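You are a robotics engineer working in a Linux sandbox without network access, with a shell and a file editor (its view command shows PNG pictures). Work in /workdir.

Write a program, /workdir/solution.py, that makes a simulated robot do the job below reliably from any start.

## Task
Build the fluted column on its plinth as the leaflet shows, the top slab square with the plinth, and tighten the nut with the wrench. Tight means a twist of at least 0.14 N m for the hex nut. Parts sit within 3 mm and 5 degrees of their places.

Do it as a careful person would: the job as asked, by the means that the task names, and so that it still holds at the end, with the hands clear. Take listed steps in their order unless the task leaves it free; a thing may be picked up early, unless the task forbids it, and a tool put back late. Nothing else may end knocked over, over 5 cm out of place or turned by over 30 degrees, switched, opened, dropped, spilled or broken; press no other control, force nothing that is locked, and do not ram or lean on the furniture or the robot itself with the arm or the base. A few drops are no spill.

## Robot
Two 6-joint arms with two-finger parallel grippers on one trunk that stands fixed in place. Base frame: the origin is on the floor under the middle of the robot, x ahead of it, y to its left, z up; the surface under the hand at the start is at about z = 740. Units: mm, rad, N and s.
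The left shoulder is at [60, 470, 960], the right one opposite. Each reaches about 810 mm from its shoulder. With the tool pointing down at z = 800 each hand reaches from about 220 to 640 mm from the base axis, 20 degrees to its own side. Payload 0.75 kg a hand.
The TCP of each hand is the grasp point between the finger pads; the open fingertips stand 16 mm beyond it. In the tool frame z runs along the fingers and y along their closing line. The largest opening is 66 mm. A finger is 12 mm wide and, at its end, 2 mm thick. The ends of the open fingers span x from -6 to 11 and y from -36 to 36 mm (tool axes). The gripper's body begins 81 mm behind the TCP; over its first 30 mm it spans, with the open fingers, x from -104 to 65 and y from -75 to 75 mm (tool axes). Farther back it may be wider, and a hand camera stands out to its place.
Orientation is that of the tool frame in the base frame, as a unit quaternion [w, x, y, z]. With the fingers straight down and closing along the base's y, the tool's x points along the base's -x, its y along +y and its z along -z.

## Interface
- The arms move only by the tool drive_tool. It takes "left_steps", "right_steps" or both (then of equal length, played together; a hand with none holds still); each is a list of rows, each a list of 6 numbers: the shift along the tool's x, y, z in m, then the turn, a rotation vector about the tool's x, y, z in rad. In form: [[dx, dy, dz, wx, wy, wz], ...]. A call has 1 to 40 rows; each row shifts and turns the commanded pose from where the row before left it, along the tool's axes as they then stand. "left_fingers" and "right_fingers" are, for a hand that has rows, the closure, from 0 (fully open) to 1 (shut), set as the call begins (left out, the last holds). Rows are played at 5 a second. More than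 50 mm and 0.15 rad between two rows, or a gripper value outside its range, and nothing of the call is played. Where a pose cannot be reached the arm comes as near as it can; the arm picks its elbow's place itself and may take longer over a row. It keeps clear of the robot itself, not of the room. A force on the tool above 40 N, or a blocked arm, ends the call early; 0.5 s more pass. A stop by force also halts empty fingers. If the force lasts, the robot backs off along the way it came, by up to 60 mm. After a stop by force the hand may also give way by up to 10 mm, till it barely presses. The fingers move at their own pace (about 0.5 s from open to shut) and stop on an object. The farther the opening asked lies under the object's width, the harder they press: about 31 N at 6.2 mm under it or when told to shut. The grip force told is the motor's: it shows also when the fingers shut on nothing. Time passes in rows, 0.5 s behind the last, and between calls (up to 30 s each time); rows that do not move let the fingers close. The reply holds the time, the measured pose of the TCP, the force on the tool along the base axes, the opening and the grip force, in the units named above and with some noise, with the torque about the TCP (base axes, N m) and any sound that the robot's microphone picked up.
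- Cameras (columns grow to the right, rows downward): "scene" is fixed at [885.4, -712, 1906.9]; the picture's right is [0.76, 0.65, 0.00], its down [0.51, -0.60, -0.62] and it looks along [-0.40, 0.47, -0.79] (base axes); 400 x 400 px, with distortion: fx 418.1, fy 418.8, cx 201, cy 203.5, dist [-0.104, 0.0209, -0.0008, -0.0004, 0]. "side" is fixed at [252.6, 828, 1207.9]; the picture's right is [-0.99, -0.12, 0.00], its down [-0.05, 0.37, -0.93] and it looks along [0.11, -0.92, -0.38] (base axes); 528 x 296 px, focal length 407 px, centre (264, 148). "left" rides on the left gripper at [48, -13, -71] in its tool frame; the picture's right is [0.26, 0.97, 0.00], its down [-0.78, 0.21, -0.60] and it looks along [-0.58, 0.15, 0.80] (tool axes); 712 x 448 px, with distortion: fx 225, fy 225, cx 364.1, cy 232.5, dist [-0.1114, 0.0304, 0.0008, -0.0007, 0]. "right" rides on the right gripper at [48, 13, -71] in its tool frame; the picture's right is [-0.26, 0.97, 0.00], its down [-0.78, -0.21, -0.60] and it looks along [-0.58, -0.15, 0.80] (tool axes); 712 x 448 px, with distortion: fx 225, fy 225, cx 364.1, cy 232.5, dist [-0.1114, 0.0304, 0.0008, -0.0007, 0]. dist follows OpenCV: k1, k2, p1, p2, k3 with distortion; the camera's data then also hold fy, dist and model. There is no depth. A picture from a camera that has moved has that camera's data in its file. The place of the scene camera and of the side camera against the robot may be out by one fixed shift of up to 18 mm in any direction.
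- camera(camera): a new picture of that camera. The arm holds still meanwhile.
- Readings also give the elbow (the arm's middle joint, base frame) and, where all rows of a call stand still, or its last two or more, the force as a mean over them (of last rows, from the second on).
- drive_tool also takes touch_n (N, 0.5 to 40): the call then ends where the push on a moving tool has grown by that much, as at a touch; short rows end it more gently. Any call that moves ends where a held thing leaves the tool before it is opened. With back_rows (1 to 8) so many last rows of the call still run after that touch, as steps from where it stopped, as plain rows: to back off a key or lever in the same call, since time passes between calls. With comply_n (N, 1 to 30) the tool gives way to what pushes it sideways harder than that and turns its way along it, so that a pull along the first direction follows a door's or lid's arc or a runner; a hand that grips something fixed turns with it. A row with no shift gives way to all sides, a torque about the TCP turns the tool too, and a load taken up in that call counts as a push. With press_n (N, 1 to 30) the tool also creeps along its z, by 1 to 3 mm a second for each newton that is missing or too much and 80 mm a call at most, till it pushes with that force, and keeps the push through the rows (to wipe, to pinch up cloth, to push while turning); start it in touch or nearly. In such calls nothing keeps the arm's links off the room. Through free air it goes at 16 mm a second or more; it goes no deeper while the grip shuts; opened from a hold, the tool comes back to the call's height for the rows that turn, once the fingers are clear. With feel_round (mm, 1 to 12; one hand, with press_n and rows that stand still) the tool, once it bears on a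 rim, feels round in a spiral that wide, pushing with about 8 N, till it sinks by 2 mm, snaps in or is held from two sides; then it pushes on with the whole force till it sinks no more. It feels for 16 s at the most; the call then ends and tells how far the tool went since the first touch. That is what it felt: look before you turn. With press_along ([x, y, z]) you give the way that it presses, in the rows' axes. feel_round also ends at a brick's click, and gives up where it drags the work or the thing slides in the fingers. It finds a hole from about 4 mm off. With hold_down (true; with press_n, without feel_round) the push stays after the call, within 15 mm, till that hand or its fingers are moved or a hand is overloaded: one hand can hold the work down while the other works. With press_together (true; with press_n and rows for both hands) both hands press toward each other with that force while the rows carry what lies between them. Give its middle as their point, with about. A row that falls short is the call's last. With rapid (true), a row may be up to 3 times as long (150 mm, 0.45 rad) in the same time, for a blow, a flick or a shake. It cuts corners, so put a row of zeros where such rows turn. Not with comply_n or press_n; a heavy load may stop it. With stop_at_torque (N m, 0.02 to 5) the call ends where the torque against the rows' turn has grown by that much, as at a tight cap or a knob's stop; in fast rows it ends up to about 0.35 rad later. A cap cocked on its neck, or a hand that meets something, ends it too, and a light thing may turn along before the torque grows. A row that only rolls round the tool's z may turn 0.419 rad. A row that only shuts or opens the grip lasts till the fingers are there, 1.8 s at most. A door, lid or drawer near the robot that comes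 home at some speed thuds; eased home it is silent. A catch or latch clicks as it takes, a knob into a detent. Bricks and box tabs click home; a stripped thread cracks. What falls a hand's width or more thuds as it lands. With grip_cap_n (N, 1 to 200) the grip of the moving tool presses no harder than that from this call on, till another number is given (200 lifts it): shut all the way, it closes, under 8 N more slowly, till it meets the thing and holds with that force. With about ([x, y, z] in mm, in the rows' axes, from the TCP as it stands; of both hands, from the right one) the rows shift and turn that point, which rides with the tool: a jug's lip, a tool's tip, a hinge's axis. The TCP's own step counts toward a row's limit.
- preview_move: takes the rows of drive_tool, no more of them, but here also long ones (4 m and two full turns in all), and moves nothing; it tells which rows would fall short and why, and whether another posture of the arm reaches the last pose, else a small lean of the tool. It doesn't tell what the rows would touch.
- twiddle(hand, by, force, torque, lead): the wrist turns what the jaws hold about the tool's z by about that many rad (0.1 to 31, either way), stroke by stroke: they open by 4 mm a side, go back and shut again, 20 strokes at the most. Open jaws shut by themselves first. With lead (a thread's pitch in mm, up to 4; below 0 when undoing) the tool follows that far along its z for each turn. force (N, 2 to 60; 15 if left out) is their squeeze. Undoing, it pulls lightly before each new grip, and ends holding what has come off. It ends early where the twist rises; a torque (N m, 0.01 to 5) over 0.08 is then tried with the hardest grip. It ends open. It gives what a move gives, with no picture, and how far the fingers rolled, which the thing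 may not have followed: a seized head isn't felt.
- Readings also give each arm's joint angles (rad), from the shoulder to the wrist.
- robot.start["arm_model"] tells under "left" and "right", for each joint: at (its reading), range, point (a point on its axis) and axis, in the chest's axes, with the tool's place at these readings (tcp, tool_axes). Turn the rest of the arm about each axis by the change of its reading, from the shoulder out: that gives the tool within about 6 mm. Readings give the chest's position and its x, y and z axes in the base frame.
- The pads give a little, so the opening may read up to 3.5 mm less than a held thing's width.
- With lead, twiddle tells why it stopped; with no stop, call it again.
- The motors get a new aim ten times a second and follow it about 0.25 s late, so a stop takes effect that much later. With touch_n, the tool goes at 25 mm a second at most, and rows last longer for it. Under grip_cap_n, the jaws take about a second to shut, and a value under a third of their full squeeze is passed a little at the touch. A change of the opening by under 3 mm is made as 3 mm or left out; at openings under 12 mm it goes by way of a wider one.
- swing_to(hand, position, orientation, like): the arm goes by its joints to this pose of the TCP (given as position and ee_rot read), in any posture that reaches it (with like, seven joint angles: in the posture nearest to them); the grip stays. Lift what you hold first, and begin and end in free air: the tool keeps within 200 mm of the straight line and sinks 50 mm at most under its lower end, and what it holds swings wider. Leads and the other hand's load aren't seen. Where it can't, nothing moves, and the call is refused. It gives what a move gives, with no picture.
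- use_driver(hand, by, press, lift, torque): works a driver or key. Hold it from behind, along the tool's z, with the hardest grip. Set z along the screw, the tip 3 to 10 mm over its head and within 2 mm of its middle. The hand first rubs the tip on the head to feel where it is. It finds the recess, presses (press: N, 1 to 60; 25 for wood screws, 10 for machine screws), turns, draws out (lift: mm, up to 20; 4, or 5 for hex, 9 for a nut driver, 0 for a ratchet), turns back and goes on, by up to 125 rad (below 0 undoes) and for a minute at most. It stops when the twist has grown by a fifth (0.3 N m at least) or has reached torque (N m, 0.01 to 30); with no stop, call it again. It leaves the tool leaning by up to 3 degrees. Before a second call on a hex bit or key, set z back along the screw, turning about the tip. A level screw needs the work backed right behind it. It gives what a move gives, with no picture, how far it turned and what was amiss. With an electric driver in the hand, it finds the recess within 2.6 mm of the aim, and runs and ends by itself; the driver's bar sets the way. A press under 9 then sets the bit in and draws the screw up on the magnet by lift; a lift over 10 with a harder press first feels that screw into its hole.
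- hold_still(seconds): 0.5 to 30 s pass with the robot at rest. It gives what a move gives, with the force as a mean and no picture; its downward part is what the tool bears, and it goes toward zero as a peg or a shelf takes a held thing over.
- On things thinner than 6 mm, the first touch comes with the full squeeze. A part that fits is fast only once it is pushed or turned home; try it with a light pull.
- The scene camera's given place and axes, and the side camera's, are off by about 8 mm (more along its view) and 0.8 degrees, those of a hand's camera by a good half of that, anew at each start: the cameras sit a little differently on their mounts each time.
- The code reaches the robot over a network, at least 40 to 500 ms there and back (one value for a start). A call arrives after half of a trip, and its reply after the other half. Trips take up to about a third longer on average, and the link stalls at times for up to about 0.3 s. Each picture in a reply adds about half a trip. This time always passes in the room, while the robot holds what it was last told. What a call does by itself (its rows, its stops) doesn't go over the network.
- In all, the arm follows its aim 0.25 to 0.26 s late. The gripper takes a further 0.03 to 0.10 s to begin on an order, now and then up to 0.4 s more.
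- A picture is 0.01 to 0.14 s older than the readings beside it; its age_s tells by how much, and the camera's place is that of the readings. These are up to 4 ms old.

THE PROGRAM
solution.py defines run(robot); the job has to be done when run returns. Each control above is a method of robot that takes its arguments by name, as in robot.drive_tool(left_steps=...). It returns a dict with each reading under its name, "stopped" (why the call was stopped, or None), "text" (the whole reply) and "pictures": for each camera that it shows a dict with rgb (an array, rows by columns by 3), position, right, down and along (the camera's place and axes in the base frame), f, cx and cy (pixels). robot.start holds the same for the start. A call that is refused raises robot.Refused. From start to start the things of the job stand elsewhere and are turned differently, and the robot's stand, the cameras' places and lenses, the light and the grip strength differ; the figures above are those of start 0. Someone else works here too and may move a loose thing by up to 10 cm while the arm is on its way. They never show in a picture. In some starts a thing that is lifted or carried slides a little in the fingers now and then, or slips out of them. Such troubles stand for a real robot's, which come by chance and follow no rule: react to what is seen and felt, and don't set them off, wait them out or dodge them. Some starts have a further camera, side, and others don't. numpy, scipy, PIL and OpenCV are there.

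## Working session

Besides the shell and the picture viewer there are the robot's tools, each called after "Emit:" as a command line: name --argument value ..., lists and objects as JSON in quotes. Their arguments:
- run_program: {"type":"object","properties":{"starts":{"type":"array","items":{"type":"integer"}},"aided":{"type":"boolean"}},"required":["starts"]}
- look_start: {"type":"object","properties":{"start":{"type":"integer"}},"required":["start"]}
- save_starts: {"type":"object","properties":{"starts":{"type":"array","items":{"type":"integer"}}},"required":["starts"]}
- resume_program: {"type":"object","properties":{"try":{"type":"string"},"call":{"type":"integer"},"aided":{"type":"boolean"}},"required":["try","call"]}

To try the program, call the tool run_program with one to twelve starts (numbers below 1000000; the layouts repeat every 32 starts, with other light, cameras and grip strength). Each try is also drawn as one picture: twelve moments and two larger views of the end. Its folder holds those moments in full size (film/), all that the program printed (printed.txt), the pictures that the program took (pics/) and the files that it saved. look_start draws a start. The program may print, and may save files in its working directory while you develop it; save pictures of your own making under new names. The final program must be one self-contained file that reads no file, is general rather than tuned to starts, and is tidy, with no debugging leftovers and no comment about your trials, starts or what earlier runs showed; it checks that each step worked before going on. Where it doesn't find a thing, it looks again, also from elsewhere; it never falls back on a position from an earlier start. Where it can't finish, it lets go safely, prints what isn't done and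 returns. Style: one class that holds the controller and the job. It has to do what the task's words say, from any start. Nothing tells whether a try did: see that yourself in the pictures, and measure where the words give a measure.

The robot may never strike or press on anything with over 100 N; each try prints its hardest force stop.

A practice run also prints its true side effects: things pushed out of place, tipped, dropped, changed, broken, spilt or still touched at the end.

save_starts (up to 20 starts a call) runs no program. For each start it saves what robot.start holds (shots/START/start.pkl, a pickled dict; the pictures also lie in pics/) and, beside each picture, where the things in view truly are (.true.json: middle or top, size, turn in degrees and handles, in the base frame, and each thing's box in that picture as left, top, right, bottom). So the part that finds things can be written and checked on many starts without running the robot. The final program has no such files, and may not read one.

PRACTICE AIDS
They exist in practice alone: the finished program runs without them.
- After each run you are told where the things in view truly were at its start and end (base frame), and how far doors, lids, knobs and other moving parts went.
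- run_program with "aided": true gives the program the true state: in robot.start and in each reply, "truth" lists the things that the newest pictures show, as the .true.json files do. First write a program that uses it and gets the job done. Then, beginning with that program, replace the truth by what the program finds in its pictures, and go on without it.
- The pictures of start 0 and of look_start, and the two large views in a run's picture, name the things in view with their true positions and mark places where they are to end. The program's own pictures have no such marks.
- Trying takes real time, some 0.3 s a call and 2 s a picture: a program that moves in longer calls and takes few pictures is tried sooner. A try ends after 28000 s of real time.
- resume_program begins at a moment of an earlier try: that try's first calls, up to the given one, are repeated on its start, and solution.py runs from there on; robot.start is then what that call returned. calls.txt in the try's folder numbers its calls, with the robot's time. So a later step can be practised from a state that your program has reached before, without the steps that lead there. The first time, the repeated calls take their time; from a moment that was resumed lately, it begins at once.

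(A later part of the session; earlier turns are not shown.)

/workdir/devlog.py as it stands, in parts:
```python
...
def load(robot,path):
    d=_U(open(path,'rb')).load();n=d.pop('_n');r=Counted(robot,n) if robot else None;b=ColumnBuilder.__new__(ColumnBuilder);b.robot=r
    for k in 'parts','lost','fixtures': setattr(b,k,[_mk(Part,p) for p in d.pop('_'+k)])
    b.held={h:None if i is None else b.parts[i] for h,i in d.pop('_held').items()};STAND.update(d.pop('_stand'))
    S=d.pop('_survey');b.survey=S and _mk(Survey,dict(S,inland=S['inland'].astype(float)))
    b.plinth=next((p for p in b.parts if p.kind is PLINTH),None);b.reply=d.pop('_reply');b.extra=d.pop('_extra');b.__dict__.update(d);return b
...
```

```bash
cd /workdir && cat src/30_parts.py src/20_plan.py src/15_hand.py
```

```text
# ---------------------------------------------------------------- the parts

@functools.lru_cache(maxsize=None)
def hand_mesh(width):
    return make_mesh(*[loft(finger_sections(width, side)) for side in (-1, 1)], block(-24, 24, -75, 75, -110, -75),
                     block(-35, 35, -35, 35, -220, -110))


def placed(part, pose):
    return apply(pose, part[0]), part[1]


def bulge(reach, radius):
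    return [(reach - radius * (1 - np.cos(a)), radius * (1 + np.sin(a))) for a in np.linspace(-np.pi / 2, np.pi / 2, 9)]


STAVE_LENGTH, COLLAR, STAVE_HALF = 162.0, 125.3, 6.3
SHAFT_OUTLINE = np.array([(0, 11.4), (0, -11.4), (9.7, -15.6), (11.3, -10.6), (12.3, -5.3), (12.6, 0), (12.3, 5.3),
                          (11.3, 10.6), (9.7, 15.6)]) - [STAVE_HALF, 0]
TENON_OUTLINE = np.array([(0, 11.4), (0, -11.4), (7, -14.4), (8.45, -9.8), (9.35, -4.9), (9.65, 0), (9.35, 4.9),
                          (8.45, 9.8), (7, 14.4)]) - [STAVE_HALF, 0]
PLINTH_TOP, STEP_TOP, BOSS_TOP, ROD_TOP, SLOT_RADIUS = 24.0, 28.0, 47.0, 210.0, 35.3
TENON_TOP, COLLAR_TOP = STEP_TOP + STAVE_LENGTH, STEP_TOP + COLLAR
NUT_HEIGHT, NUT_HALF, PITCH, HEAD_HEIGHT = 6.5, 6.5, 1.25, 5.8
HANDLE = rot_z(deg(166.2)) @ shift(y=2.9)
ROUND = 16
BOARD_TOP, RAIL_TOP, PEG_TOP, RAILS, PEG = 5.0, 17.0, 18.5, (-20, 60), shift(25, -75)


def spanner_mesh():
    """The origin is where the nut sits in the open jaw, whose mouth faces along x."""
    outer = [(8.8, 7.5), (7.2, 10.5), (2.9, 13.1), (-3.3, 13.9), (-9.5, 12.2), (-15, 5.8), (-16.5, -3), (-12.5, -10.8),
             (-6.3, -14.8), (0.4, -14.7), (5.8, -11.9), (9.4, -7.6)]
    inner = [(9, 6.6), (6, 6.6), (2, 6.6), (-2, 6.6), (-4.8, 6.6), (-7.9, 2.8), (-7.9, -2.8), (-5.2, -6.6), (-3, -6.6),
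             (1, -6.6), (6, -6.6), (9.4, -6.6)]
    head = loft([[(*i, 0), (*i, HEAD_HEIGHT), (*o, HEAD_HEIGHT), (*o, 0)] for i, o in zip(inner, outer)])
    handle = loft([[(x, -w, 2.2), (x, w, 2.2), (x, w, 4.6), (x, -w, 4.6)] for x, w in ((15, 9), (33, 6.9), (142, 5.6))])
    eye = turned([(6.7, 1), (10.2, 1), (10.2, 7.4), (6.7, 7.4)], count=20)
    return make_mesh(head, placed(handle, HANDLE), placed(eye, HANDLE @ shift(151.8)))


def plinth_mesh():
    corner = 1 / np.cos(np.pi / 8)
    boss = turned([(28.4 * corner, STEP_TOP), (28.4 * corner, 42), (26.2 * corner, BOSS_TOP - 0.3)], False, 8, np.pi / 8)
    rod = turned([(3.7, BOSS_TOP), (3.7, 192.9), (4, 193), (4, ROD_TOP - 1), (3, ROD_TOP)], False, 16)
    strips = [placed(block(60.5, 74.7, -52, 52, 1, 15.2), rot_z(k * np.pi / 2)) for k in range(4)]
    return make_mesh(block(-60.2, 60.2, -60.2, 60.2, 1, PLINTH_TOP), turned([(41.2, PLINTH_TOP), (41.2, STEP_TOP)], False),
                     boss, rod, *strips)


def grasps(point, closing, width, steepest, cost=0.0, beyond=0.0, lowest=None, on=shift()):
    """Holds with the fingertips at this point, the tool leaning about the closing line.

    Their lower corner goes no deeper than the level lowest, which is the point's unless given.  All is in the axes of on."""
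    holds = []
    for lean, flip in itertools.product(deg(np.arange(-steepest, steepest + 1, 10)), (-1, 1)):
        steep, rise = min(abs(lean), 1.4), max(TIP_HALF * abs(np.sin(lean)) - (0 if lowest is None else point[2] - lowest), 0)
        tip = frame(point, -UP, np.multiply(closing, flip)) @ shift(z=-rise) @ rot_y(lean) @ shift(z=beyond * abs(np.sin(lean)))
        holds.append(Record(tool=on @ tip @ shift(*-TIP), width=width, lean=lean, cost=cost + 0.6 * steep ** 2 + 0.8 * np.clip(lean - 0.3, 0, 1.1)))
    return holds


def ring_kind(name, mesh, inner, outer, height, level, lowest, rounding=None, turns=ROUND):
    rim = circle((inner + outer) / 2, 20)
    balls = np.c_[at_height(rim, height / 2), np.full(20, np.hypot(outer - inner, height) / 2)]
    body = solid(shift(z=height / 2), (outer, outer, height / 2), outer if rounding is None else rounding, outer - inner)
    holds = [hold for rise, cost in ((0, 0), (3.5, 4))
             for hold in grasps(((inner + outer) / 2, 0, level + rise), (1, 0, 0), outer - inner, 50, cost, lowest=lowest + rise)]
    return Record(name=name, mesh=mesh, solids=[body], balls=balls, height=height, turns=turns, inner=inner, outer=outer, grasps=holds)


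def stave_grasps():
    """By the tenon's faces; by its edges, also askew; and by the shaft's edges from the front or the back."""
    holds = grasps((-1.5, 0, 152), (1, 0, 0), 9.6, 70) + grasps((0.7, 0, 152), (0, 1, 0), 28.8, 130, cost=2.5, beyond=3.5)
    for skew in deg([-20, 20]):
        askew = grasps((0, 0, 0), (0, 1, 0), 27.0, 80, cost=4.5, beyond=8.0, on=shift(0.7, 0, 152) @ rot_z(skew))
        holds += [hold for hold in askew if abs(hold.lean) > 0.8]
    for (face, depth), (along, cost) in itertools.product(((-1, 4.0), (1, 5.4)), ((81, 2.0), (22, 3.5))):
        holds += grasps((0, 0, -depth), (0, 1, 0), 31.2, 40, cost, on=shift(z=along) @ rot_y(-face * np.pi / 2))
    return holds


# turns: in how many ways a part can lie turned about its z and look the same.
BASE_RING = ring_kind("base ring", make_mesh(turned([(42.3, 0), *bulge(57.8, 7.7), (49.2, 15.5), (49.2, 19.6), (42.3, 19.6)])),
                      42.3, 57.8, 20.0, 4.0, 2.0)
NECK_RING = ring_kind("neck ring", make_mesh(turned([(39.4, 0), *bulge(49.4, 4.7), (39.4, 9.4)])), 39.4, 49.4, 10.0, 2.5, 1.8)
FLARED_RING = ring_kind("flared ring", make_mesh(turned([(39.3, 0), (45.5, 0), (55, 13.5), (55, 15.8), (39.3, 15.8)])),
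                        39.3, 55.0, 16.0, 9.0, 7.0)
SLAB = ring_kind("top slab", make_mesh(pierced(circle(57.2 * np.sqrt(2), 4, -np.pi / 4), 39.3, 14, 12)),
                 39.3, 57.2, 14.0, 6.0, 5.0, rounding=0.0, turns=4)
SLAB.balls = np.vstack([SLAB.balls, np.c_[circle(66, 4, np.pi / 4), [7] * 4, [16] * 4]])
SLAB_TOP = COLLAR_TOP + NECK_RING.height + FLARED_RING.height + SLAB.height
STAVE = Record(
    name="stave", height=STAVE_LENGTH, turns=1,
    mesh=make_mesh(loft([at_height(SHAFT_OUTLINE, 0), at_height(SHAFT_OUTLINE, COLLAR),
                         at_height(TENON_OUTLINE, COLLAR + 0.2), at_height(TENON_OUTLINE, STAVE_LENGTH)])),
    solids=[solid(shift(z=COLLAR / 2), (STAVE_HALF, 14.8, COLLAR / 2), 3), solid(shift(-1.5, 0, 143.6), (4.8, 12.8, 18.4), 1)],
    balls=np.array([(0, y, z, 9) for y in (-7, 7) for z in np.linspace(8, 154, 8)], float),
    grasps=stave_grasps(),
    tugs=[hold for face, depth in ((-1, 4.0), (1, 5.4)) for along in (15, 62, 110) for skew in deg([0, -40, 40])
          for hold in grasps((0, 0, -depth), (0, 1, 0), 51.0 if skew else 31.2, 60, 3 * abs(skew),
                             on=shift(z=along) @ rot_y(-face * np.pi / 2) @ rot_z(skew))])
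STRAP_TOP = SLAB_TOP + 5
STRAP = Record(
    name="strap", height=5.0, turns=2, mesh=make_mesh(pierced([(52, -14), (52, 14), (-52, 14), (-52, -14)], 4.3, 4.8, 4)),
    solids=[solid(shift(z=2.5), (52, 14, 2.5))],
    balls=np.array([(x, y, 2.5, 7.5) for x in np.linspace(-45, 45, 6) for y in (-7, 7)]),
    grasps=[hold for x in (0, -14, 14) for hold in grasps((x, 0, 0.6), (0, 1, 0), 28.0, 50, abs(x) / 7)],
    tugs=[hold for x in (-47, -36, 36, 47) for hold in grasps((x, 0, 0.6), (0, 1, 0), 28.0, 50)]
    + [hold for x in (-28, 0, 28) for skew in deg([-40, 40]) for hold in grasps((0, 0, 0.6), (0, 1, 0), 48.0, 50, 3, on=shift(x) @ rot_z(skew))])
NUT = Record(
    name="nut", height=NUT_HEIGHT, turns=6, solids=[solid(shift(z=3.2), (7, 7, 3.2), 7)], balls=np.array([(0, 0, 3.2, 7.0)]),
    mesh=make_mesh(pierced(circle(NUT_HALF / np.cos(np.pi / 6), 6, -np.pi / 6), 4, NUT_HEIGHT - 0.2, 4)),
    grasps=grasps((0, 0, 1.0), (1, 0, 0), 2 * NUT_HALF, 50),
    tugs=[hold for x in (0, 2.5) for hold in grasps((x, 0, 2.0), (0, 1, 0), 15.0, 80, x, lowest=0)])
SPANNER = Record(
    name="spanner", height=HEAD_HEIGHT, turns=1, mesh=spanner_mesh(),
    solids=[solid(shift(-3.5, 0, 3), (13.5, 14.5, 3), 13), solid(HANDLE @ shift(88, 0, 3.5), (74, 7, 3))],
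    balls=np.c_[apply(HANDLE, [(x, 0, 3.5) for x in np.linspace(0, 152, 9)]), [15, 10, 8, 8, 8, 8, 8, 8, 11]],
    grasps=[hold for x, cost in ((75, 0), (95, 0.7)) for hold in grasps(apply(HANDLE, (x, 0, 0.3)), HANDLE[:3, 1], 12.5, 50, cost)])
PLINTH = Record(
    name="plinth", turns=4, height=PLINTH_TOP, mesh=plinth_mesh(),
    solids=[solid(shift(z=7.5), (75, 52, 7.5)), solid(shift(z=7.5), (52, 75, 7.5)), solid(shift(z=12), (60, 60, PLINTH_TOP - 12)),
            solid(shift(z=BOSS_TOP / 2), (27.8, 27.8, BOSS_TOP / 2), 22), solid(shift(z=ROD_TOP / 2), (4, 4, ROD_TOP / 2), 4)])
BOARD = Record(
    name="tool board", turns=1, height=BOARD_TOP,
    mesh=make_mesh(block(-45, 45, -100, 100, 1, BOARD_TOP), *[block(-42.5, 42.5, y - 5, y + 5, BOARD_TOP, RAIL_TOP) for y in RAILS],
                   placed(turned([(4.7, BOARD_TOP), (4.7, PEG_TOP), (2.2, PEG_TOP), (2.2, 23)], False, 12), PEG)),
    solids=[solid(shift(), (45, 100, BOARD_TOP)), solid(PEG, (4.7, 4.7, PEG_TOP), 4.7), solid(PEG, (2.2, 2.2, 23), 2.2),
            *[solid(shift(y=y), (42.5, 5, RAIL_TOP)) for y in RAILS]])
RACK = Record(name="rack", turns=2, height=30.0, mesh=make_mesh(block(-125, 125, -60, 60, 1, 30)), solids=[solid(shift(), (126, 61, 30))])
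LEAFLET = Record(
    name="leaflet", turns=2, height=0.0,
    mesh=make_mesh(loft([at_height([(-x, -210), (x, -210), (x, 210), (-x, 210)], z) for x, z in ((96, 1), (1, 265))])),
    solids=[solid(shift(), (100 - 24 * k, 214, 70 + 66 * k)) for k in range(4)])
SHAFT, CAPITAL = solid(shift(z=TENON_TOP / 2), (43, 43, TENON_TOP / 2), 43), solid(shift(z=SLAB_TOP - 12), (58, 58, 18))
LEAFLET_ORDER = [PLINTH, BASE_RING, STAVE, NECK_RING, FLARED_RING, SLAB, STRAP, NUT]
TOP_RINGS = LEAFLET_ORDER[3:6]
# Tightening drags the top of the column round a little, so slab and strap are laid this far ahead.
DRAG = deg(2.0)
# A part's place on the plinth, and how far off it may seem when it is seated: along x, y and z (mm), tilt and turn (degrees).
SEATS = {BASE_RING.name: (shift(z=PLINTH_TOP), [2.2, 2.2, 1.3, 1.05, 12]),
         STAVE.name: (shift(SLOT_RADIUS, 0, STEP_TOP), [3, 5.5, 8, 2.5, 8]),
         NECK_RING.name: (shift(z=COLLAR_TOP), [3, 3, 3, 3.5, 12]),
         FLARED_RING.name: (shift(z=COLLAR_TOP + NECK_RING.height), [3, 3, 3, 3.5, 12]),
         SLAB.name: (shift(z=SLAB_TOP - SLAB.height) @ rot_z(DRAG), [3, 3, 3, 3, 4.5]),
         STRAP.name: (shift(z=SLAB_TOP) @ rot_z(np.pi / 2 + DRAG), [3.5, 3.5, 4, 4, 3]),
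         NUT.name: (shift(z=ROD_TOP - 4.7), [2.5, 2.5, 3, 12, 31])}
TABLE_TOP, ROBOT_STAND = solid(shift(450, 0, -50), (900, 1100, 50)), solid(shift(-50, 0, 801), (228, 620, 31))
UNSEEN = Record(solids=[solid(shift(450, 0, 850), (900, 1100, 110)), solid(shift(800, 0, 850), (230, 1100, 165))])


# ---------------------------------------------------------------- room for the arms

def solid(pose, half, rounding=0.0, wall=None):
    """An obstacle: a box with rounded upright edges; with wall, only a shell that thick about its sides."""
    return Record(pose=pose, half=np.array(half, float), rounding=rounding, wall=wall)


def moved(solids, pose):
    return [solid(pose @ s.pose, s.half, s.rounding, s.wall) for s in solids]


def distance_to(thing, points):
    local = np.abs((points - thing.pose[:3, 3]) @ thing.pose[:3, :3])
    dx, dy = local[..., 0] - thing.half[0] + thing.rounding, local[..., 1] - thing.half[1] + thing.rounding
    side = np.hypot(np.maximum(dx, 0), np.maximum(dy, 0)) + np.minimum(np.maximum(dx, dy), 0) - thing.rounding
    if thing.wall is not None:
        side = np.abs(side + thing.wall / 2) - thing.wall / 2
    dz = local[..., 2] - thing.half[2]
    return np.hypot(np.maximum(side, 0), np.maximum(dz, 0)) + np.minimum(np.maximum(side, dz), 0)


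def clearances(points, radii, solids, far):
    """How far each ball is from the nearest solid, far at most."""
    flat, radii = points.reshape(-1, 3), np.broadcast_to(radii, points.shape[:-1]).ravel()
    least, x, y, z = np.full(len(flat), float(far)), *flat.T.copy()
    reach = radii + far
    for thing in solids:
        middle, half = thing.pose[:3, 3], np.abs(thing.pose[:3, :3]) @ thing.half
        near = np.nonzero((z - reach < middle[2] + half[2]) & (np.abs(x - middle[0]) < half[0] + reach)
                          & (np.abs(y - middle[1]) < half[1] + reach))[0]
        if len(near):
            least[near] = np.minimum(least[near], distance_to(thing, flat[near]) - radii[near])
    return least.reshape(points.shape[:-1])


def batch_frames(hand, Q):
    """Elbow, wrist and tool axes for many sets of joint angles."""
    s = SIDE[hand]
    upper = STAND[hand][:3, :3] @ turns(2, -s * Q[:, 0]) @ turns(1, Q[:, 1])
    elbow = STAND[hand][:3, 3] + upper @ [ELBOW_OFFSET, 0, UPPER_ARM]
    fore = upper @ turns(1, Q[:, 2])
    wrist = elbow + FOREARM * fore[:, :, 2]
    return elbow, wrist, fore @ turns(2, -s * Q[:, 3]) @ turns(1, Q[:, 4]) @ turns(2, -s * Q[:, 5])


ARM_SHARES = np.array([0.0, 0.2, 0.35, 0.5, 0.62, 0.74, 0.87, 1.0])
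ARM_RADII = np.array([45.0, 35, 35, 38, 42, 42, 42, 42])


def body_points(hand, Q, balls):
    """Centres (one set for each row of Q) and radii of the balls on the tool and along the forearm."""
    elbow, wrist, R = batch_frames(hand, np.atleast_2d(Q))
    tool = wrist[:, None] + (balls[:, :3] + [0, 0, HAND]) @ R.transpose(0, 2, 1)
    arm = elbow[:, None] + (wrist - elbow)[:, None] * ARM_SHARES[:, None]
    return np.concatenate([tool, arm], 1), np.r_[balls[:, 3], ARM_RADII]


def arm_solids(hand, q, width):
    """An arm at these joint angles, as an obstacle for the other."""
    _, upper, elbow, _, _, tool = arm_frames(hand, q)
    return ([solid(upper @ shift(20, 0, 150), (60, 45, 190), 20), solid(elbow @ shift(z=150), (45, 45, 195), 30)]
            + moved([solid(shift(z=-150), (40, 45, 50), 25), solid(shift(z=-92), (30, 78, 20)),
                     solid(shift(-20, 0, -108), (88, 26, 42)), solid(shift(z=-50), (28, width / 2 + 27, 25)),
                     solid(shift(2, 0, -5), (15, width / 2 + 14, 21))], tool))


class Room:
    """What one arm, with its load, has to keep clear of."""

    def __init__(self, hand, balls, solids):
        self.hand, self.balls = hand, balls
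        self.solids = solids + [solid(shift(*SHOULDER[hand] - [0, 0, 60]), (75, 75, 110), 75)]

    def clearance(self, Q, far=45.0):
        """The least distance to anything, at most far, for each set of joint angles."""
        return clearances(*body_points(self.hand, Q, self.balls), self.solids, far).min(1)

    def path(self, start, goal, rng, margin):
        """Waypoints from start to goal; the margin kept dwindles to what the ends have. None if none is found."""
        ends = np.array([start, goal])
        end_points, end_room = body_points(self.hand, ends, self.balls)[0], self.clearance(ends) - 1.0

        def is_free(a, b):
            Q = np.linspace(a, b, int(np.abs(b - a) @ JOINT_LEVERS / 14) + 2)
            for part in (Q[2::4], Q[0::4], Q[1::2]):
                if len(part):
                    points, radii = body_points(self.hand, part, self.balls)
                    gone = np.linalg.norm(points[:, None] - end_points, axis=3)
                    wanted = np.minimum((end_room[:, None] + 0.2 * np.maximum(gone - 12, 0)).min(1), margin)
                    if (clearances(points, radii, self.solids, margin + 1) < wanted).any():
                        return False
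            return (Q[:, 2] - Q[:, 1] < max(MOST_FOLDED, (ends[:, 2] - ends[:, 1]).max() + 0.01)).all()

        if is_free(start, goal):
            return [start, goal]
        trees = [[(start, None)], [(goal, None)]]
        low = np.maximum(ends.min(0) - [0.4, 0.9, 0.7, 0.7, 0.7, 0.5], JOINT_LOW + 0.1)
        high = np.minimum(ends.max(0) + [0.4, 0.2, 0.5, 0.7, 0.7, 0.5], JOINT_HIGH - 0.1)
        low[2], low[4] = max(low[2], 0.45), max(low[4], 0.3)

        def grow(tree, target, stride):
            parent = int(np.argmin(np.abs(np.array([q for q, _ in tree]) - target) @ JOINT_LEVERS))
            q = tree[parent][0]
            step = q + (target - q) * min(1.0, stride / (np.abs(target - q) @ JOINT_LEVERS + 1e-6))
            if not is_free(q, step):
                return False
            tree.append((step, parent))
            return True

        for tree in trees:
            for lift in [0, -0.15, 0.1, 0, 0, 0], [0, -0.4, 0.2, 0, 0, 0], [0, -0.4, 0.55, 0, 0, 0]:
                grow(tree, np.clip(tree[0][0] + lift, low, high), 1e6)
        for attempt in range(500):
            tree, other = trees[attempt % 2], trees[1 - attempt % 2]
            if ((attempt < 2 or grow(tree, rng.uniform(low, high), rng.choice([60, 200, 600])))
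                    and grow(other, tree[-1][0], 1e6)):
                halves = []
                for branch in trees:
                    node, half = len(branch) - 1, []
                    while node is not None:
                        half.append(branch[node][0])
                        node = branch[node][1]
                    halves.append(half)
                return shorten(halves[0][::-1] + halves[1][1:], is_free, rng)
        return None


def shorten(path, is_free, rng):
    for attempt in range(16):
        k = 0
        while attempt % 5 == 0 and k < len(path) - 2:
            if is_free(path[k], path[k + 2]):
                del path[k + 1]
            else:
                k += 1
        if len(path) == 2:
            break
        k, share = rng.integers(1, len(path) - 1), rng.uniform(0.2, 0.8)
        corner = path[k] + (path[k - 1] * share + path[k + 1] * (1 - share) - path[k]) * rng.uniform(0.1, 0.6, 6)
        if is_free(path[k - 1], corner) and is_free(corner, path[k + 1]):
            path[k] = corner
    return path


BACK_OFF = 42.0


class Station:
    """One hand taking a part from a place, or bringing it there along a way; rates each grasp of the part."""

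    def __init__(self, hand, kind, way, solids, play, extra=0.0):
        self.hand, self.kind, self.way, self.solids, self.play = hand, kind, way, solids, play
        tools = np.array(way) @ np.array([hold.tool for hold in kind.grasps])[:, None]
        self.Q = inverse(hand, np.concatenate([tools] + [tools[:, -1:] @ shift(z=-BACK_OFF * k / 3) for k in (1, 2, 3)], 1))
        spare = ease_along(self.Q)
        stretch = 0.2 / np.sin(np.maximum(np.nan_to_num(self.Q[:, len(way) - 1, 2]) - 0.196, 0.1) / 2)
        self.bound = np.where(spare > 0.01, 0.25 / (np.abs(spare) + 0.03) + stretch, np.inf) + extra
        self.costs = {}

    def cost(self, k):
        if k not in self.costs:
            balls = hand_balls(self.hand, self.kind.grasps[k].width + 2 * self.play)
            balls[:, 3] += np.minimum(0.04 * (TIP[2] - balls[:, 2]), 6)
            room = Room(self.hand, balls, self.solids).clearance(self.Q[k], 12).min()
            self.costs[k] = self.bound[k] + 4 / (room + 0.5) if room > 0.3 else np.inf
        return self.costs[k]


def best_carry(takes, puts, patience=400):
    """The cheapest way to carry a part from one of these stations to one of those, in one grasp; None if none."""
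    pairs = [(take, put) for take in takes for put in puts if take.hand == put.hand]
    if not pairs:
        return None
    own = np.array([hold.cost for hold in takes[0].kind.grasps])
    bounds = np.array([take.bound + put.bound + own for take, put in pairs])
    best = None
    for index in np.argsort(bounds, axis=None):
        pair, k = divmod(index, len(own))
        if bounds[pair, k] + 0.7 >= (best.cost if best else np.inf) or patience < 0:
            break
        take, put = pairs[pair]
        patience -= (k not in take.costs) + (k not in put.costs)
        if take.cost(k) < np.inf and take.cost(k) + put.cost(k) + own[k] < (best.cost if best else np.inf):
            best = Record(cost=take.cost(k) + put.cost(k) + own[k], hand=take.hand, grasp=take.kind.grasps[k],
                          play=take.play, start=take.way[-1], lift=(take.way[0] - take.way[-1])[2, 3], way=put.way, staged=False)
    return best


def carry_costs(takes, choices):
    """The cost of the best carry to each of several lists of stations; a fixed high one where it takes two grasps."""
    carries = [best_carry(takes, puts, 60) for puts in choices]
    return [min(carry.cost, 12.0) if carry else 12.0 for carry in carries]


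def cheapest(stations, count):
    """For each hand and grasp, the least cost among these stations."""
    costs = {hand: np.full(count, np.inf) for hand in SIDE}
    for station in stations:
        for k in np.nonzero(station.bound + 0.3 < costs[station.hand])[0]:
            costs[station.hand][k] = min(costs[station.hand][k], station.cost(k))
    return costs


# ---------------------------------------------------------------- the gripper's shape

OPEN = 66.0
TIP = np.array([3.3, 0.0, 16.0])
TIP_HALF = 5.8
# Sections of a finger: z, least and greatest x, inner and outer y beyond half the opening.
FINGER = np.array([(-75, -24, 24, 7.5, 27), (-55, -27, 29, 7.5, 27), (-45, -24, 29, 6.3, 25), (-33, -20.5, 21, 5, 22),
                   (16, -2.5, 9.1, 0.2, 1.6)])


def finger_sections(width, side):
    sections = []
    for z, x0, x1, inner, outer in FINGER:
        y0, y1 = sorted((side * (width / 2 + inner), side * (width / 2 + outer)))
        sections.append([(x0, y0, z), (x1, y0, z), (x1, y1, z), (x0, y1, z)])
    return sections


def finger_balls():
    balls = []
    for z, count in (15, 3), (10, 3), (2, 3), (-7, 3), (-19, 3), (-35, 3), (-58, 3):
        x0, x1, inner, outer = (np.interp(z, FINGER[:, 0], column) for column in FINGER.T[1:])
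        radius = (outer - inner) * 0.58
        balls += [(x, (inner + outer) / 2, z, radius) for x in np.linspace(x0 + 0.8 * radius, x1 - 0.8 * radius, count)]
    return np.array(balls)


FINGER_BALLS = finger_balls()
BODY_BALLS = np.array([(x, y, -93, 22) for x in (-11, 11) for y in (-60, -30, 0, 30, 60)]
                      + [(0, y, -128, 38) for y in (-20, 20)] + [(0, 0, -165, 40), (50, -13, -78, 15),
                                                                 (-48, 0, -122, 30), (-82, 0, -118, 34)], float)


def hand_balls(hand, width):
    """Balls (x, y, z and radius, in tool axes) that cover the gripper at this opening."""
    finger = FINGER_BALLS + [0, width / 2, 0, 0]
    return np.vstack([finger, finger * [1, -1, 1, 1], BODY_BALLS * [1, SIDE[hand], 1, 1]])
```

```bash
cd /workdir && cat t65.py; python3 - <<'E'
import json,glob
for n in (11,27):
    f=glob.glob(f'shots/{n}/pics/*scene.true.json') or glob.glob(f'shots/{n}/*.true.json')
    d=json.load(open(f[0]))
    for t in (d if isinstance(d,list) else d.get('things',d)):
        print(n,{k:v for k,v in t.items() if k not in('box',)})
E
```

```text
"""dry run of the whole job on detected poses: t65.py starts"""
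exec(open('t63.py').read().split("if __name__")[0])
def from_truth(n):
    STAND.update(NOMINAL);L=layout(n);m=Mock([]);b=ColumnBuilder(Counted(m));b.G=np.eye(4)
    for t in sorted(L,key=lambda t:t['name']!='column plinth'):
        if t['name'] in KIND: b.parts.append(Part(KIND[t['name']],truth_pose(t)))
    b.plinth=b.parts[0];b.plinth.fitted=P=b.plinth.pose;b.fixtures=fixtures_for(P,(P[0,3]+170,-230+P[1,3]*.5,0));b.survey=Survey.__new__(Survey)
    d=ground(0,1)[...,:2]-P[:2,3];b.survey.inland=np.min([d[...,0]+250,440-d[...,0],590-abs(ground(0,1)[...,1])],0)
    if b.missing(SPANNER): b.parts.append(Part(SPANNER,P@shift(-178,-24,17)@rot_z(deg(-76))))
    if b.missing(NUT): b.parts.append(Part(NUT,P@shift(-130,-30,5)))
    return b,m
def prepare(n):
    if n not in SURV: return from_truth(n)
    b,truth=restore(n);nut=b.loose(NUT)[0]
    if glob.glob(f'runs/*_start{n}/close.pkl'):
        f='v/nut_%d.pkl'%n
        if not os.path.exists(f):
            W=close(n);b.look_round=lambda *a:W;b.inspect_nut(nut);pickle.dump(nut.pose,open(f,'wb'));del b.look_round
        nut.pose=pickle.load(open(f,'rb'))
    STAND.update(NOMINAL);m=Mock([]);b2=ColumnBuilder(Counted(m))
    for k in 'G table parts fixtures plinth survey'.split(): setattr(b2,k,getattr(b,k))
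    return b2,m
ALL=[prepare(int(n)) for n in sys.argv[1:]]
exec('_fit=fit_pose'+open('mock.py').read().split('_fit=fit_pose')[1])
for k in('fit_pose','best_fit'): setattr(sys.modules['dev'],k,globals()[k])
def rig(b,m):
    b.rest_error=lambda h,q,r:np.zeros(6);b.log=[];tk=b.take;b.calibrated=True;b.in_doubt=False
    def take(p,c,**k): m.next_width=c.grasp.width;b.log.append('%s%s%s%+.0f(%.1f)'%({'stave':'','base ring':'BR','neck ring':'| NR','flared ring':'FR','top slab':'SL','strap':'ST','nut':'NU','spanner':'SP'}[p.kind.name],('~' if k else '*' if c.staged else '')+c.hand[0],'' if p.kind is not STAVE else 'M' if c.grasp.width>30 else 'K' if c.grasp.width==27 else 'B' if c.grasp.width>20 else 'A',np.degrees(c.grasp.lean),c.cost));tk(p,c,**k)
    b.take=take;b.inspect_nut=lambda n:None;b.take_stock=lambda v:b.log.append('[stock]');b.tour=lambda **k:[]
    def down():
        nut=b.nut_on_rod();nut.pose=nut.fitted=b.on_plinth(STRAP_TOP)@rot_z(.7);p=b.plan_strokes(nut);b.log.append('sweep %.0f lean %.0f'%(np.degrees(p.sweep),np.degrees(p.grasp.lean)));b.snug=True
    b.run_nut_down=down;b.twist_felt=lambda h:0.04+b.turned/deg(300)
    tug=b.tug_clear
    def tug_clear(p):
        tug(p)
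        if p.kind is NUT: p.pose=levelled(NUT.mesh,shift(*p.pose[:3,3])@rot_z(heading(p.pose)),b.table+5)
    b.tug_clear=tug_clear
    sys.modules['dev'].print=lambda *a:b.log.append('[%s]'%a[0])
if __name__=='__main__':
  for n,(b,m) in zip(sys.argv[1:],ALL):
    rig(b,m);t0=time.process_time();sys.modules['dev'].MOST_SETBACKS=1;b.build()
    print(n,b.plinth.pose[:2,3].round(),' '.join(b.log),'calls',b.robot.n,'t %.0f cpu %.0f'%(m.t,time.process_time()-t0),flush=True)
11 {'name': 'fluted stave', 'centre': [420.0, 427.0, 821.0], 'size': [13.0, 32.0, 162.0], 'yaw': 44.0, 'tilt': 0, 'foot_top_z': [740.0, 902.0]}
11 {'name': 'fluted stave', 'centre': [591.0, 97.0, 821.0], 'size': [13.0, 32.0, 162.0], 'yaw': -55.0, 'tilt': 0, 'foot_top_z': [740.0, 902.0]}
11 {'name': 'fluted stave', 'centre': [646.0, 360.0, 821.0], 'size': [13.0, 32.0, 162.0], 'yaw': -107.0, 'tilt': 0, 'foot_top_z': [740.0, 902.0]}
11 {'name': 'fluted stave', 'centre': [443.0, 164.0, 821.0], 'size': [13.0, 32.0, 162.0], 'yaw': -61.0, 'tilt': 0, 'foot_top_z': [740.0, 902.0]}
11 {'name': 'fluted stave', 'centre': [316.0, -112.0, 766.0], 'size': [13.0, 32.0, 162.0], 'yaw': 63.0, 'tilt': 77, 'foot_top_z': [739.0, 794.0]}
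11 {'name': 'fluted stave', 'centre': [282.0, 233.0, 821.0], 'size': [13.0, 32.0, 162.0], 'yaw': 151.0, 'tilt': 0, 'foot_top_z': [740.0, 902.0]}
11 {'name': 'fluted stave', 'centre': [333.0, 379.0, 821.0], 'size': [13.0, 32.0, 162.0], 'yaw': -55.0, 'tilt': 0, 'foot_top_z': [740.0, 902.0]}
11 {'name': 'fluted stave', 'centre': [438.0, 137.0, 746.0], 'size': [13.0, 32.0, 162.0], 'yaw': -179.0, 'tilt': 90, 'foot_top_z': [740.0, 753.0]}
11 {'name': 'base ring', 'centre': [296.0, -157.0, 750.0], 'size': [115.0, 115.0, 20.0], 'yaw': 7.0, 'tilt': 0, 'foot_top_z': [740.0, 760.0]}
11 {'name': 'thin neck ring', 'centre': [308.0, -331.0, 745.0], 'size': [98.0, 98.0, 10.0], 'yaw': -132.0, 'tilt': 0, 'foot_top_z': [740.0, 750.0]}
11 {'name': 'flared ring', 'centre': [467.0, -186.0, 748.0], 'size': [110.0, 110.0, 16.0], 'yaw': -10.0, 'tilt': 0, 'foot_top_z': [740.0, 756.0]}
11 {'name': 'square top slab', 'centre': [494.0, -388.0, 747.0], 'size': [114.0, 114.0, 14.0], 'yaw': 138.0, 'tilt': 0, 'foot_top_z': [740.0, 754.0]}
11 {'name': 'steel strap', 'centre': [585.0, -41.0, 742.0], 'size': [104.0, 28.0, 5.0], 'yaw': 124.0, 'tilt': 0, 'foot_top_z': [740.0, 745.0]}
11 {'name': 'hex nut', 'centre': [343.0, 6.0, 748.0], 'size': [13.0, 15.0, 6.0], 'yaw': -95.0, 'tilt': 0, 'foot_top_z': [745.0, 751.0]}
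11 {'name': 'spanner', 'centre': [295.0, 94.0, 759.0], 'size': [174.0, 30.0, 9.0], 'yaw': -90.0, 'tilt': 2, 'foot_top_z': [754.0, 764.0], 'handles': [[294.0, 94.0, 759.0]]}
11 {'name': 'column plinth', 'centre': [465.0, 40.0, 845.0], 'size': [120.0, 120.0, 210.0], 'yaw': -90.0, 'tilt': 0, 'foot_top_z': [740.0, 949.0]}
27 {'name': 'fluted stave', 'centre': [419.0, 282.0, 821.0], 'size': [13.0, 32.0, 162.0], 'yaw': -137.0, 'tilt': 0, 'foot_top_z': [740.0, 902.0]}
27 {'name': 'fluted stave', 'centre': [297.0, 208.0, 821.0], 'size': [13.0, 32.0, 162.0], 'yaw': -169.0, 'tilt': 0, 'foot_top_z': [740.0, 902.0]}
27 {'name': 'fluted stave', 'centre': [483.0, 73.0, 821.0], 'size': [13.0, 32.0, 162.0], 'yaw': -59.0, 'tilt': 0, 'foot_top_z': [740.0, 902.0]}
27 {'name': 'fluted stave', 'centre': [502.0, 300.0, 821.0], 'size': [13.0, 32.0, 162.0], 'yaw': 11.0, 'tilt': 0, 'foot_top_z': [740.0, 902.0]}
27 {'name': 'fluted stave', 'centre': [343.0, 59.0, 826.0], 'size': [13.0, 32.0, 162.0], 'yaw': -97.0, 'tilt': 0, 'foot_top_z': [745.0, 907.0]}
27 {'name': 'fluted stave', 'centre': [537.0, 100.0, 821.0], 'size': [13.0, 32.0, 162.0], 'yaw': 169.0, 'tilt': 0, 'foot_top_z': [740.0, 902.0]}
27 {'name': 'fluted stave', 'centre': [482.0, -180.0, 821.0], 'size': [13.0, 32.0, 162.0], 'yaw': 6.0, 'tilt': 0, 'foot_top_z': [740.0, 902.0]}
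27 {'name': 'fluted stave', 'centre': [634.0, 172.0, 821.0], 'size': [13.0, 32.0, 162.0], 'yaw': 97.0, 'tilt': 0, 'foot_top_z': [740.0, 902.0]}
27 {'name': 'base ring', 'centre': [312.0, -209.0, 750.0], 'size': [115.0, 115.0, 20.0], 'yaw': -72.0, 'tilt': 0, 'foot_top_z': [740.0, 760.0]}
27 {'name': 'thin neck ring', 'centre': [357.0, -423.0, 745.0], 'size': [98.0, 98.0, 10.0], 'yaw': -172.0, 'tilt': 0, 'foot_top_z': [740.0, 750.0]}
27 {'name': 'flared ring', 'centre': [499.0, -327.0, 748.0], 'size': [110.0, 110.0, 16.0], 'yaw': -5.0, 'tilt': 0, 'foot_top_z': [740.0, 756.0]}
27 {'name': 'square top slab', 'centre': [608.0, -486.0, 747.0], 'size': [114.0, 114.0, 14.0], 'yaw': -17.0, 'tilt': 0, 'foot_top_z': [740.0, 754.0]}
27 {'name': 'steel strap', 'centre': [587.0, 144.0, 742.0], 'size': [104.0, 28.0, 5.0], 'yaw': 88.0, 'tilt': 0, 'foot_top_z': [740.0, 745.0]}
27 {'name': 'hex nut', 'centre': [337.0, -93.0, 748.0], 'size': [13.0, 15.0, 6.0], 'yaw': -81.0, 'tilt': 0, 'foot_top_z': [745.0, 751.0]}
27 {'name': 'spanner', 'centre': [285.0, -10.0, 759.0], 'size': [174.0, 30.0, 9.0], 'yaw': -90.0, 'tilt': 2, 'foot_top_z': [754.0, 764.0], 'handles': [[284.0, -11.0, 759.0]]}
27 {'name': 'column plinth', 'centre': [465.0, -60.0, 845.0], 'size': [120.0, 120.0, 210.0], 'yaw': -90.0, 'tilt': 0, 'foot_top_z': [740.0, 949.0]}
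```

```bash
cd /workdir && python3 t66.py 11 27 2>&1 | tail -20
```

```text
11 strap at [585. -41. 740.] x [-0.56  0.83  0.  ] z [0. 0. 1.] dist [732, 677]
    take left reach 4 free 0 [] bound 4.3 room -49.2 step 3 ball [   0.     20.   -128.     43.76] solid [490.  65. 831.] [ 6.3  14.8  62.65]
    take right reach 0 free 0 [] 
    put left reach 52 free 52 [(28.0, -50), (28.0, -40), (28.0, -30), (28.0, -20), (28.0, -10), (28.0, 10), (28.0, 20), (28.0, 30), (28.0, 40), (28.0, 50)] 
    put right reach 28 free 28 [(28.0, -50), (28.0, -40), (28.0, -30), (28.0, 30), (28.0, 40), (28.0, 50)] 
27 strap at [587. 144. 740.] x [0.03 1.   0.  ] z [0. 0. 1.] dist [619, 809]
    take left reach 44 free 0 [] bound 2.7 room -9.0 step 1 ball [ 11.78 -30.4  -19.     8.67] solid [435. 180. 736.] [126.  61.  30.]
    take right reach 0 free 0 [] 
    put left reach 24 free 24 [(28.0, -50), (28.0, -40), (28.0, 40), (28.0, 50)] 
    put right reach 58 free 58 [(28.0, -50), (28.0, -40), (28.0, -30), (28.0, -20), (28.0, -10), (28.0, 10), (28.0, 20), (28.0, 30), (28.0, 40), (28.0, 50)] 
```

View /workdir/v/a.png

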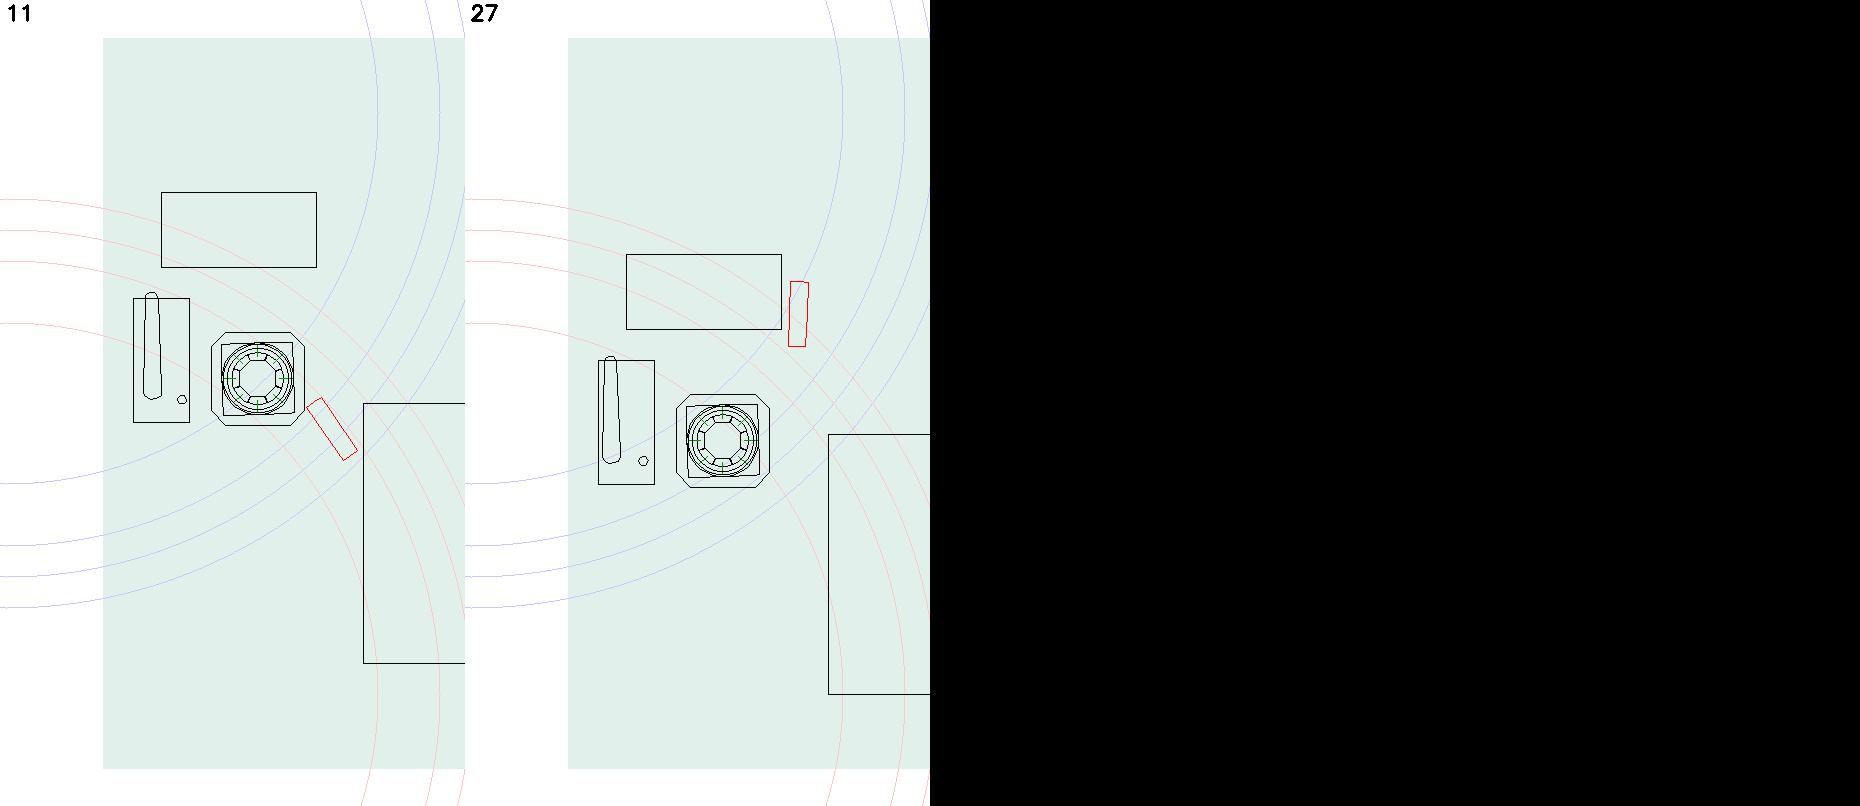

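```bash
cd /workdir && sed -n '/^JOINT_LOW/,/^def ease_along/p' src/10_geom.py | head -120; grep -n "def ease" -A14 src/10_geom.py
```

```text
JOINT_LOW = np.array([-3.054, -1.815, 0.035, -3.054, -1.833, -3.054])
JOINT_HIGH = np.array([3.054, 1.222, 3.107, 3.054, 2.199, 3.054])
JOINT_LEVERS = np.array([600.0, 550, 400, 220, 250, 110])
MOST_FOLDED = 3.2
SHOULDER = {hand: np.array([60.0, 470.0 * s, 960.0]) for hand, s in SIDE.items()}
NOMINAL = {hand: shift(*SHOULDER[hand]) for hand in SIDE}
# How each shoulder truly stands, once the pictures have told.
STAND = dict(NOMINAL)
MOUNT = {hand: shift(48.1, -12.7 * s, -70.9) @ rot_z(deg(165.17) * s) @ rot_y(deg(36.63)) @ rot_z(-np.pi / 2)
         for hand, s in SIDE.items()}


def arm_frames(hand, q, stand=None):
    """The frames behind each of the six joints; the last is the tool's."""
    s = SIDE[hand]
    waist = (STAND[hand] if stand is None else stand) @ rot_z(-s * q[0])
    upper = waist @ rot_y(q[1])
    elbow = upper @ shift(ELBOW_OFFSET, 0, UPPER_ARM) @ rot_y(q[2])
    roll = elbow @ shift(z=FOREARM) @ rot_z(-s * q[3])
    wrist = roll @ rot_y(q[4])
    return waist, upper, elbow, roll, wrist, wrist @ rot_z(-s * q[5]) @ shift(z=HAND)


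def forward(hand, q, stand=None):
    return arm_frames(hand, q, stand)[5]


def true_tool(hand, q, errors):
    """The tool's pose at these motor angles.  The errors: six of the joints, six of the camera's mount, six of the stand."""
    return forward(hand, q + errors[:6], NOMINAL[hand] @ twist_pose(errors[12:]))


def jacobian(hand, q):
    """Shift of the TCP and turn of the tool (base axes) for each radian of each joint."""
    frames = np.array(arm_frames(hand, q))
    axes = frames[np.arange(6), :3, [2, 1, 1, 2, 1, 2]] * np.array([-SIDE[hand], 1, 1, -SIDE[hand], 1, -SIDE[hand]])[:, None]
    return np.vstack([np.cross(axes, frames[5, :3, 3] - frames[:, :3, 3]).T, axes.T])


def turns(axis, angles):
    R = np.zeros((len(angles), 3, 3))
    i, j = (axis + 1) % 3, (axis + 2) % 3
    R[:, axis, axis] = 1
    R[:, i, i] = R[:, j, j] = np.cos(angles)
    R[:, j, i] = np.sin(angles)
    R[:, i, j] = -R[:, j, i]
    return R


def inverse(hand, poses):
    """Joint angles (elbow up, wrist bent forward) for one tool pose or a stack of them; NaN where too far."""
    s, T = SIDE[hand], inv(STAND[hand]) @ np.reshape(poses, (-1, 4, 4))
    x, y, z = (T[:, :3, 3] - HAND * T[:, :3, 2]).T
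    link, lean = np.hypot(ELBOW_OFFSET, UPPER_ARM), np.arctan2(ELBOW_OFFSET, UPPER_ARM)
    cosine = (x * x + y * y + z * z - link ** 2 - FOREARM ** 2) / (2 * link * FOREARM)
    bend = np.arccos(np.where(np.abs(cosine) <= 1, cosine, np.nan))
    q1, q3 = -s * np.arctan2(y, x), bend + lean
    q2 = np.arctan2(np.hypot(x, y), z) - np.arctan2(FOREARM * np.sin(bend), link + FOREARM * cosine) - lean
    M = turns(1, -q2 - q3) @ turns(2, s * q1) @ T[:, :3, :3]
    Q = np.c_[q1, q2, q3, -s * np.arctan2(M[:, 1, 2], M[:, 0, 2]), np.arccos(np.clip(M[:, 2, 2], -1, 1)),
              -s * np.arctan2(M[:, 2, 1], -M[:, 2, 0])]
    return Q.reshape(np.shape(poses)[:-2] + (6,))


def ease(Q):
    """How far (rad) the arm is from its limits, from being stretched or folded up, and from a straight wrist."""
    spare = np.minimum(Q - JOINT_LOW, JOINT_HIGH - Q).min(-1) - 0.05
    posture = np.minimum(np.minimum(Q[..., 2] - 0.46, MOST_FOLDED - Q[..., 2] + Q[..., 1]), Q[..., 4] - 0.17)
    return np.nan_to_num(np.minimum(spare, posture), nan=-1.0)


def ease_along(Q):
173:def ease(Q):
174-    """How far (rad) the arm is from its limits, from being stretched or folded up, and from a straight wrist."""
175-    spare = np.minimum(Q - JOINT_LOW, JOINT_HIGH - Q).min(-1) - 0.05
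176-    posture = np.minimum(np.minimum(Q[..., 2] - 0.46, MOST_FOLDED - Q[..., 2] + Q[..., 1]), Q[..., 4] - 0.17)
177-    return np.nan_to_num(np.minimum(spare, posture), nan=-1.0)
178-
179-
180:def ease_along(Q):
181-    """The least ease along ways of joint angles (last but one axis); -1 where the wrist would have to jump."""
182-    jump = np.nan_to_num(np.abs(np.diff(Q, axis=-2))).max((-1, -2), initial=0)
183-    return np.where(jump > 0.9, -1.0, ease(Q).min(-1))
184-
185-
186-# ---------------------------------------------------------------- the hand cameras
187-
188-class View:
189-    """A hand camera's picture, with both arms' motor angles and openings at that time."""
190-
191-    def __init__(self, hand, picture, joints, widths, errors):
192-        self.hand, self.joints, self.widths = hand, joints, widths
193-        self.rgb = np.ascontiguousarray(picture["rgb"][:, :, :3])
194-        self.focal = np.array([picture["f"], picture.get("fy", picture["f"])], float)
```

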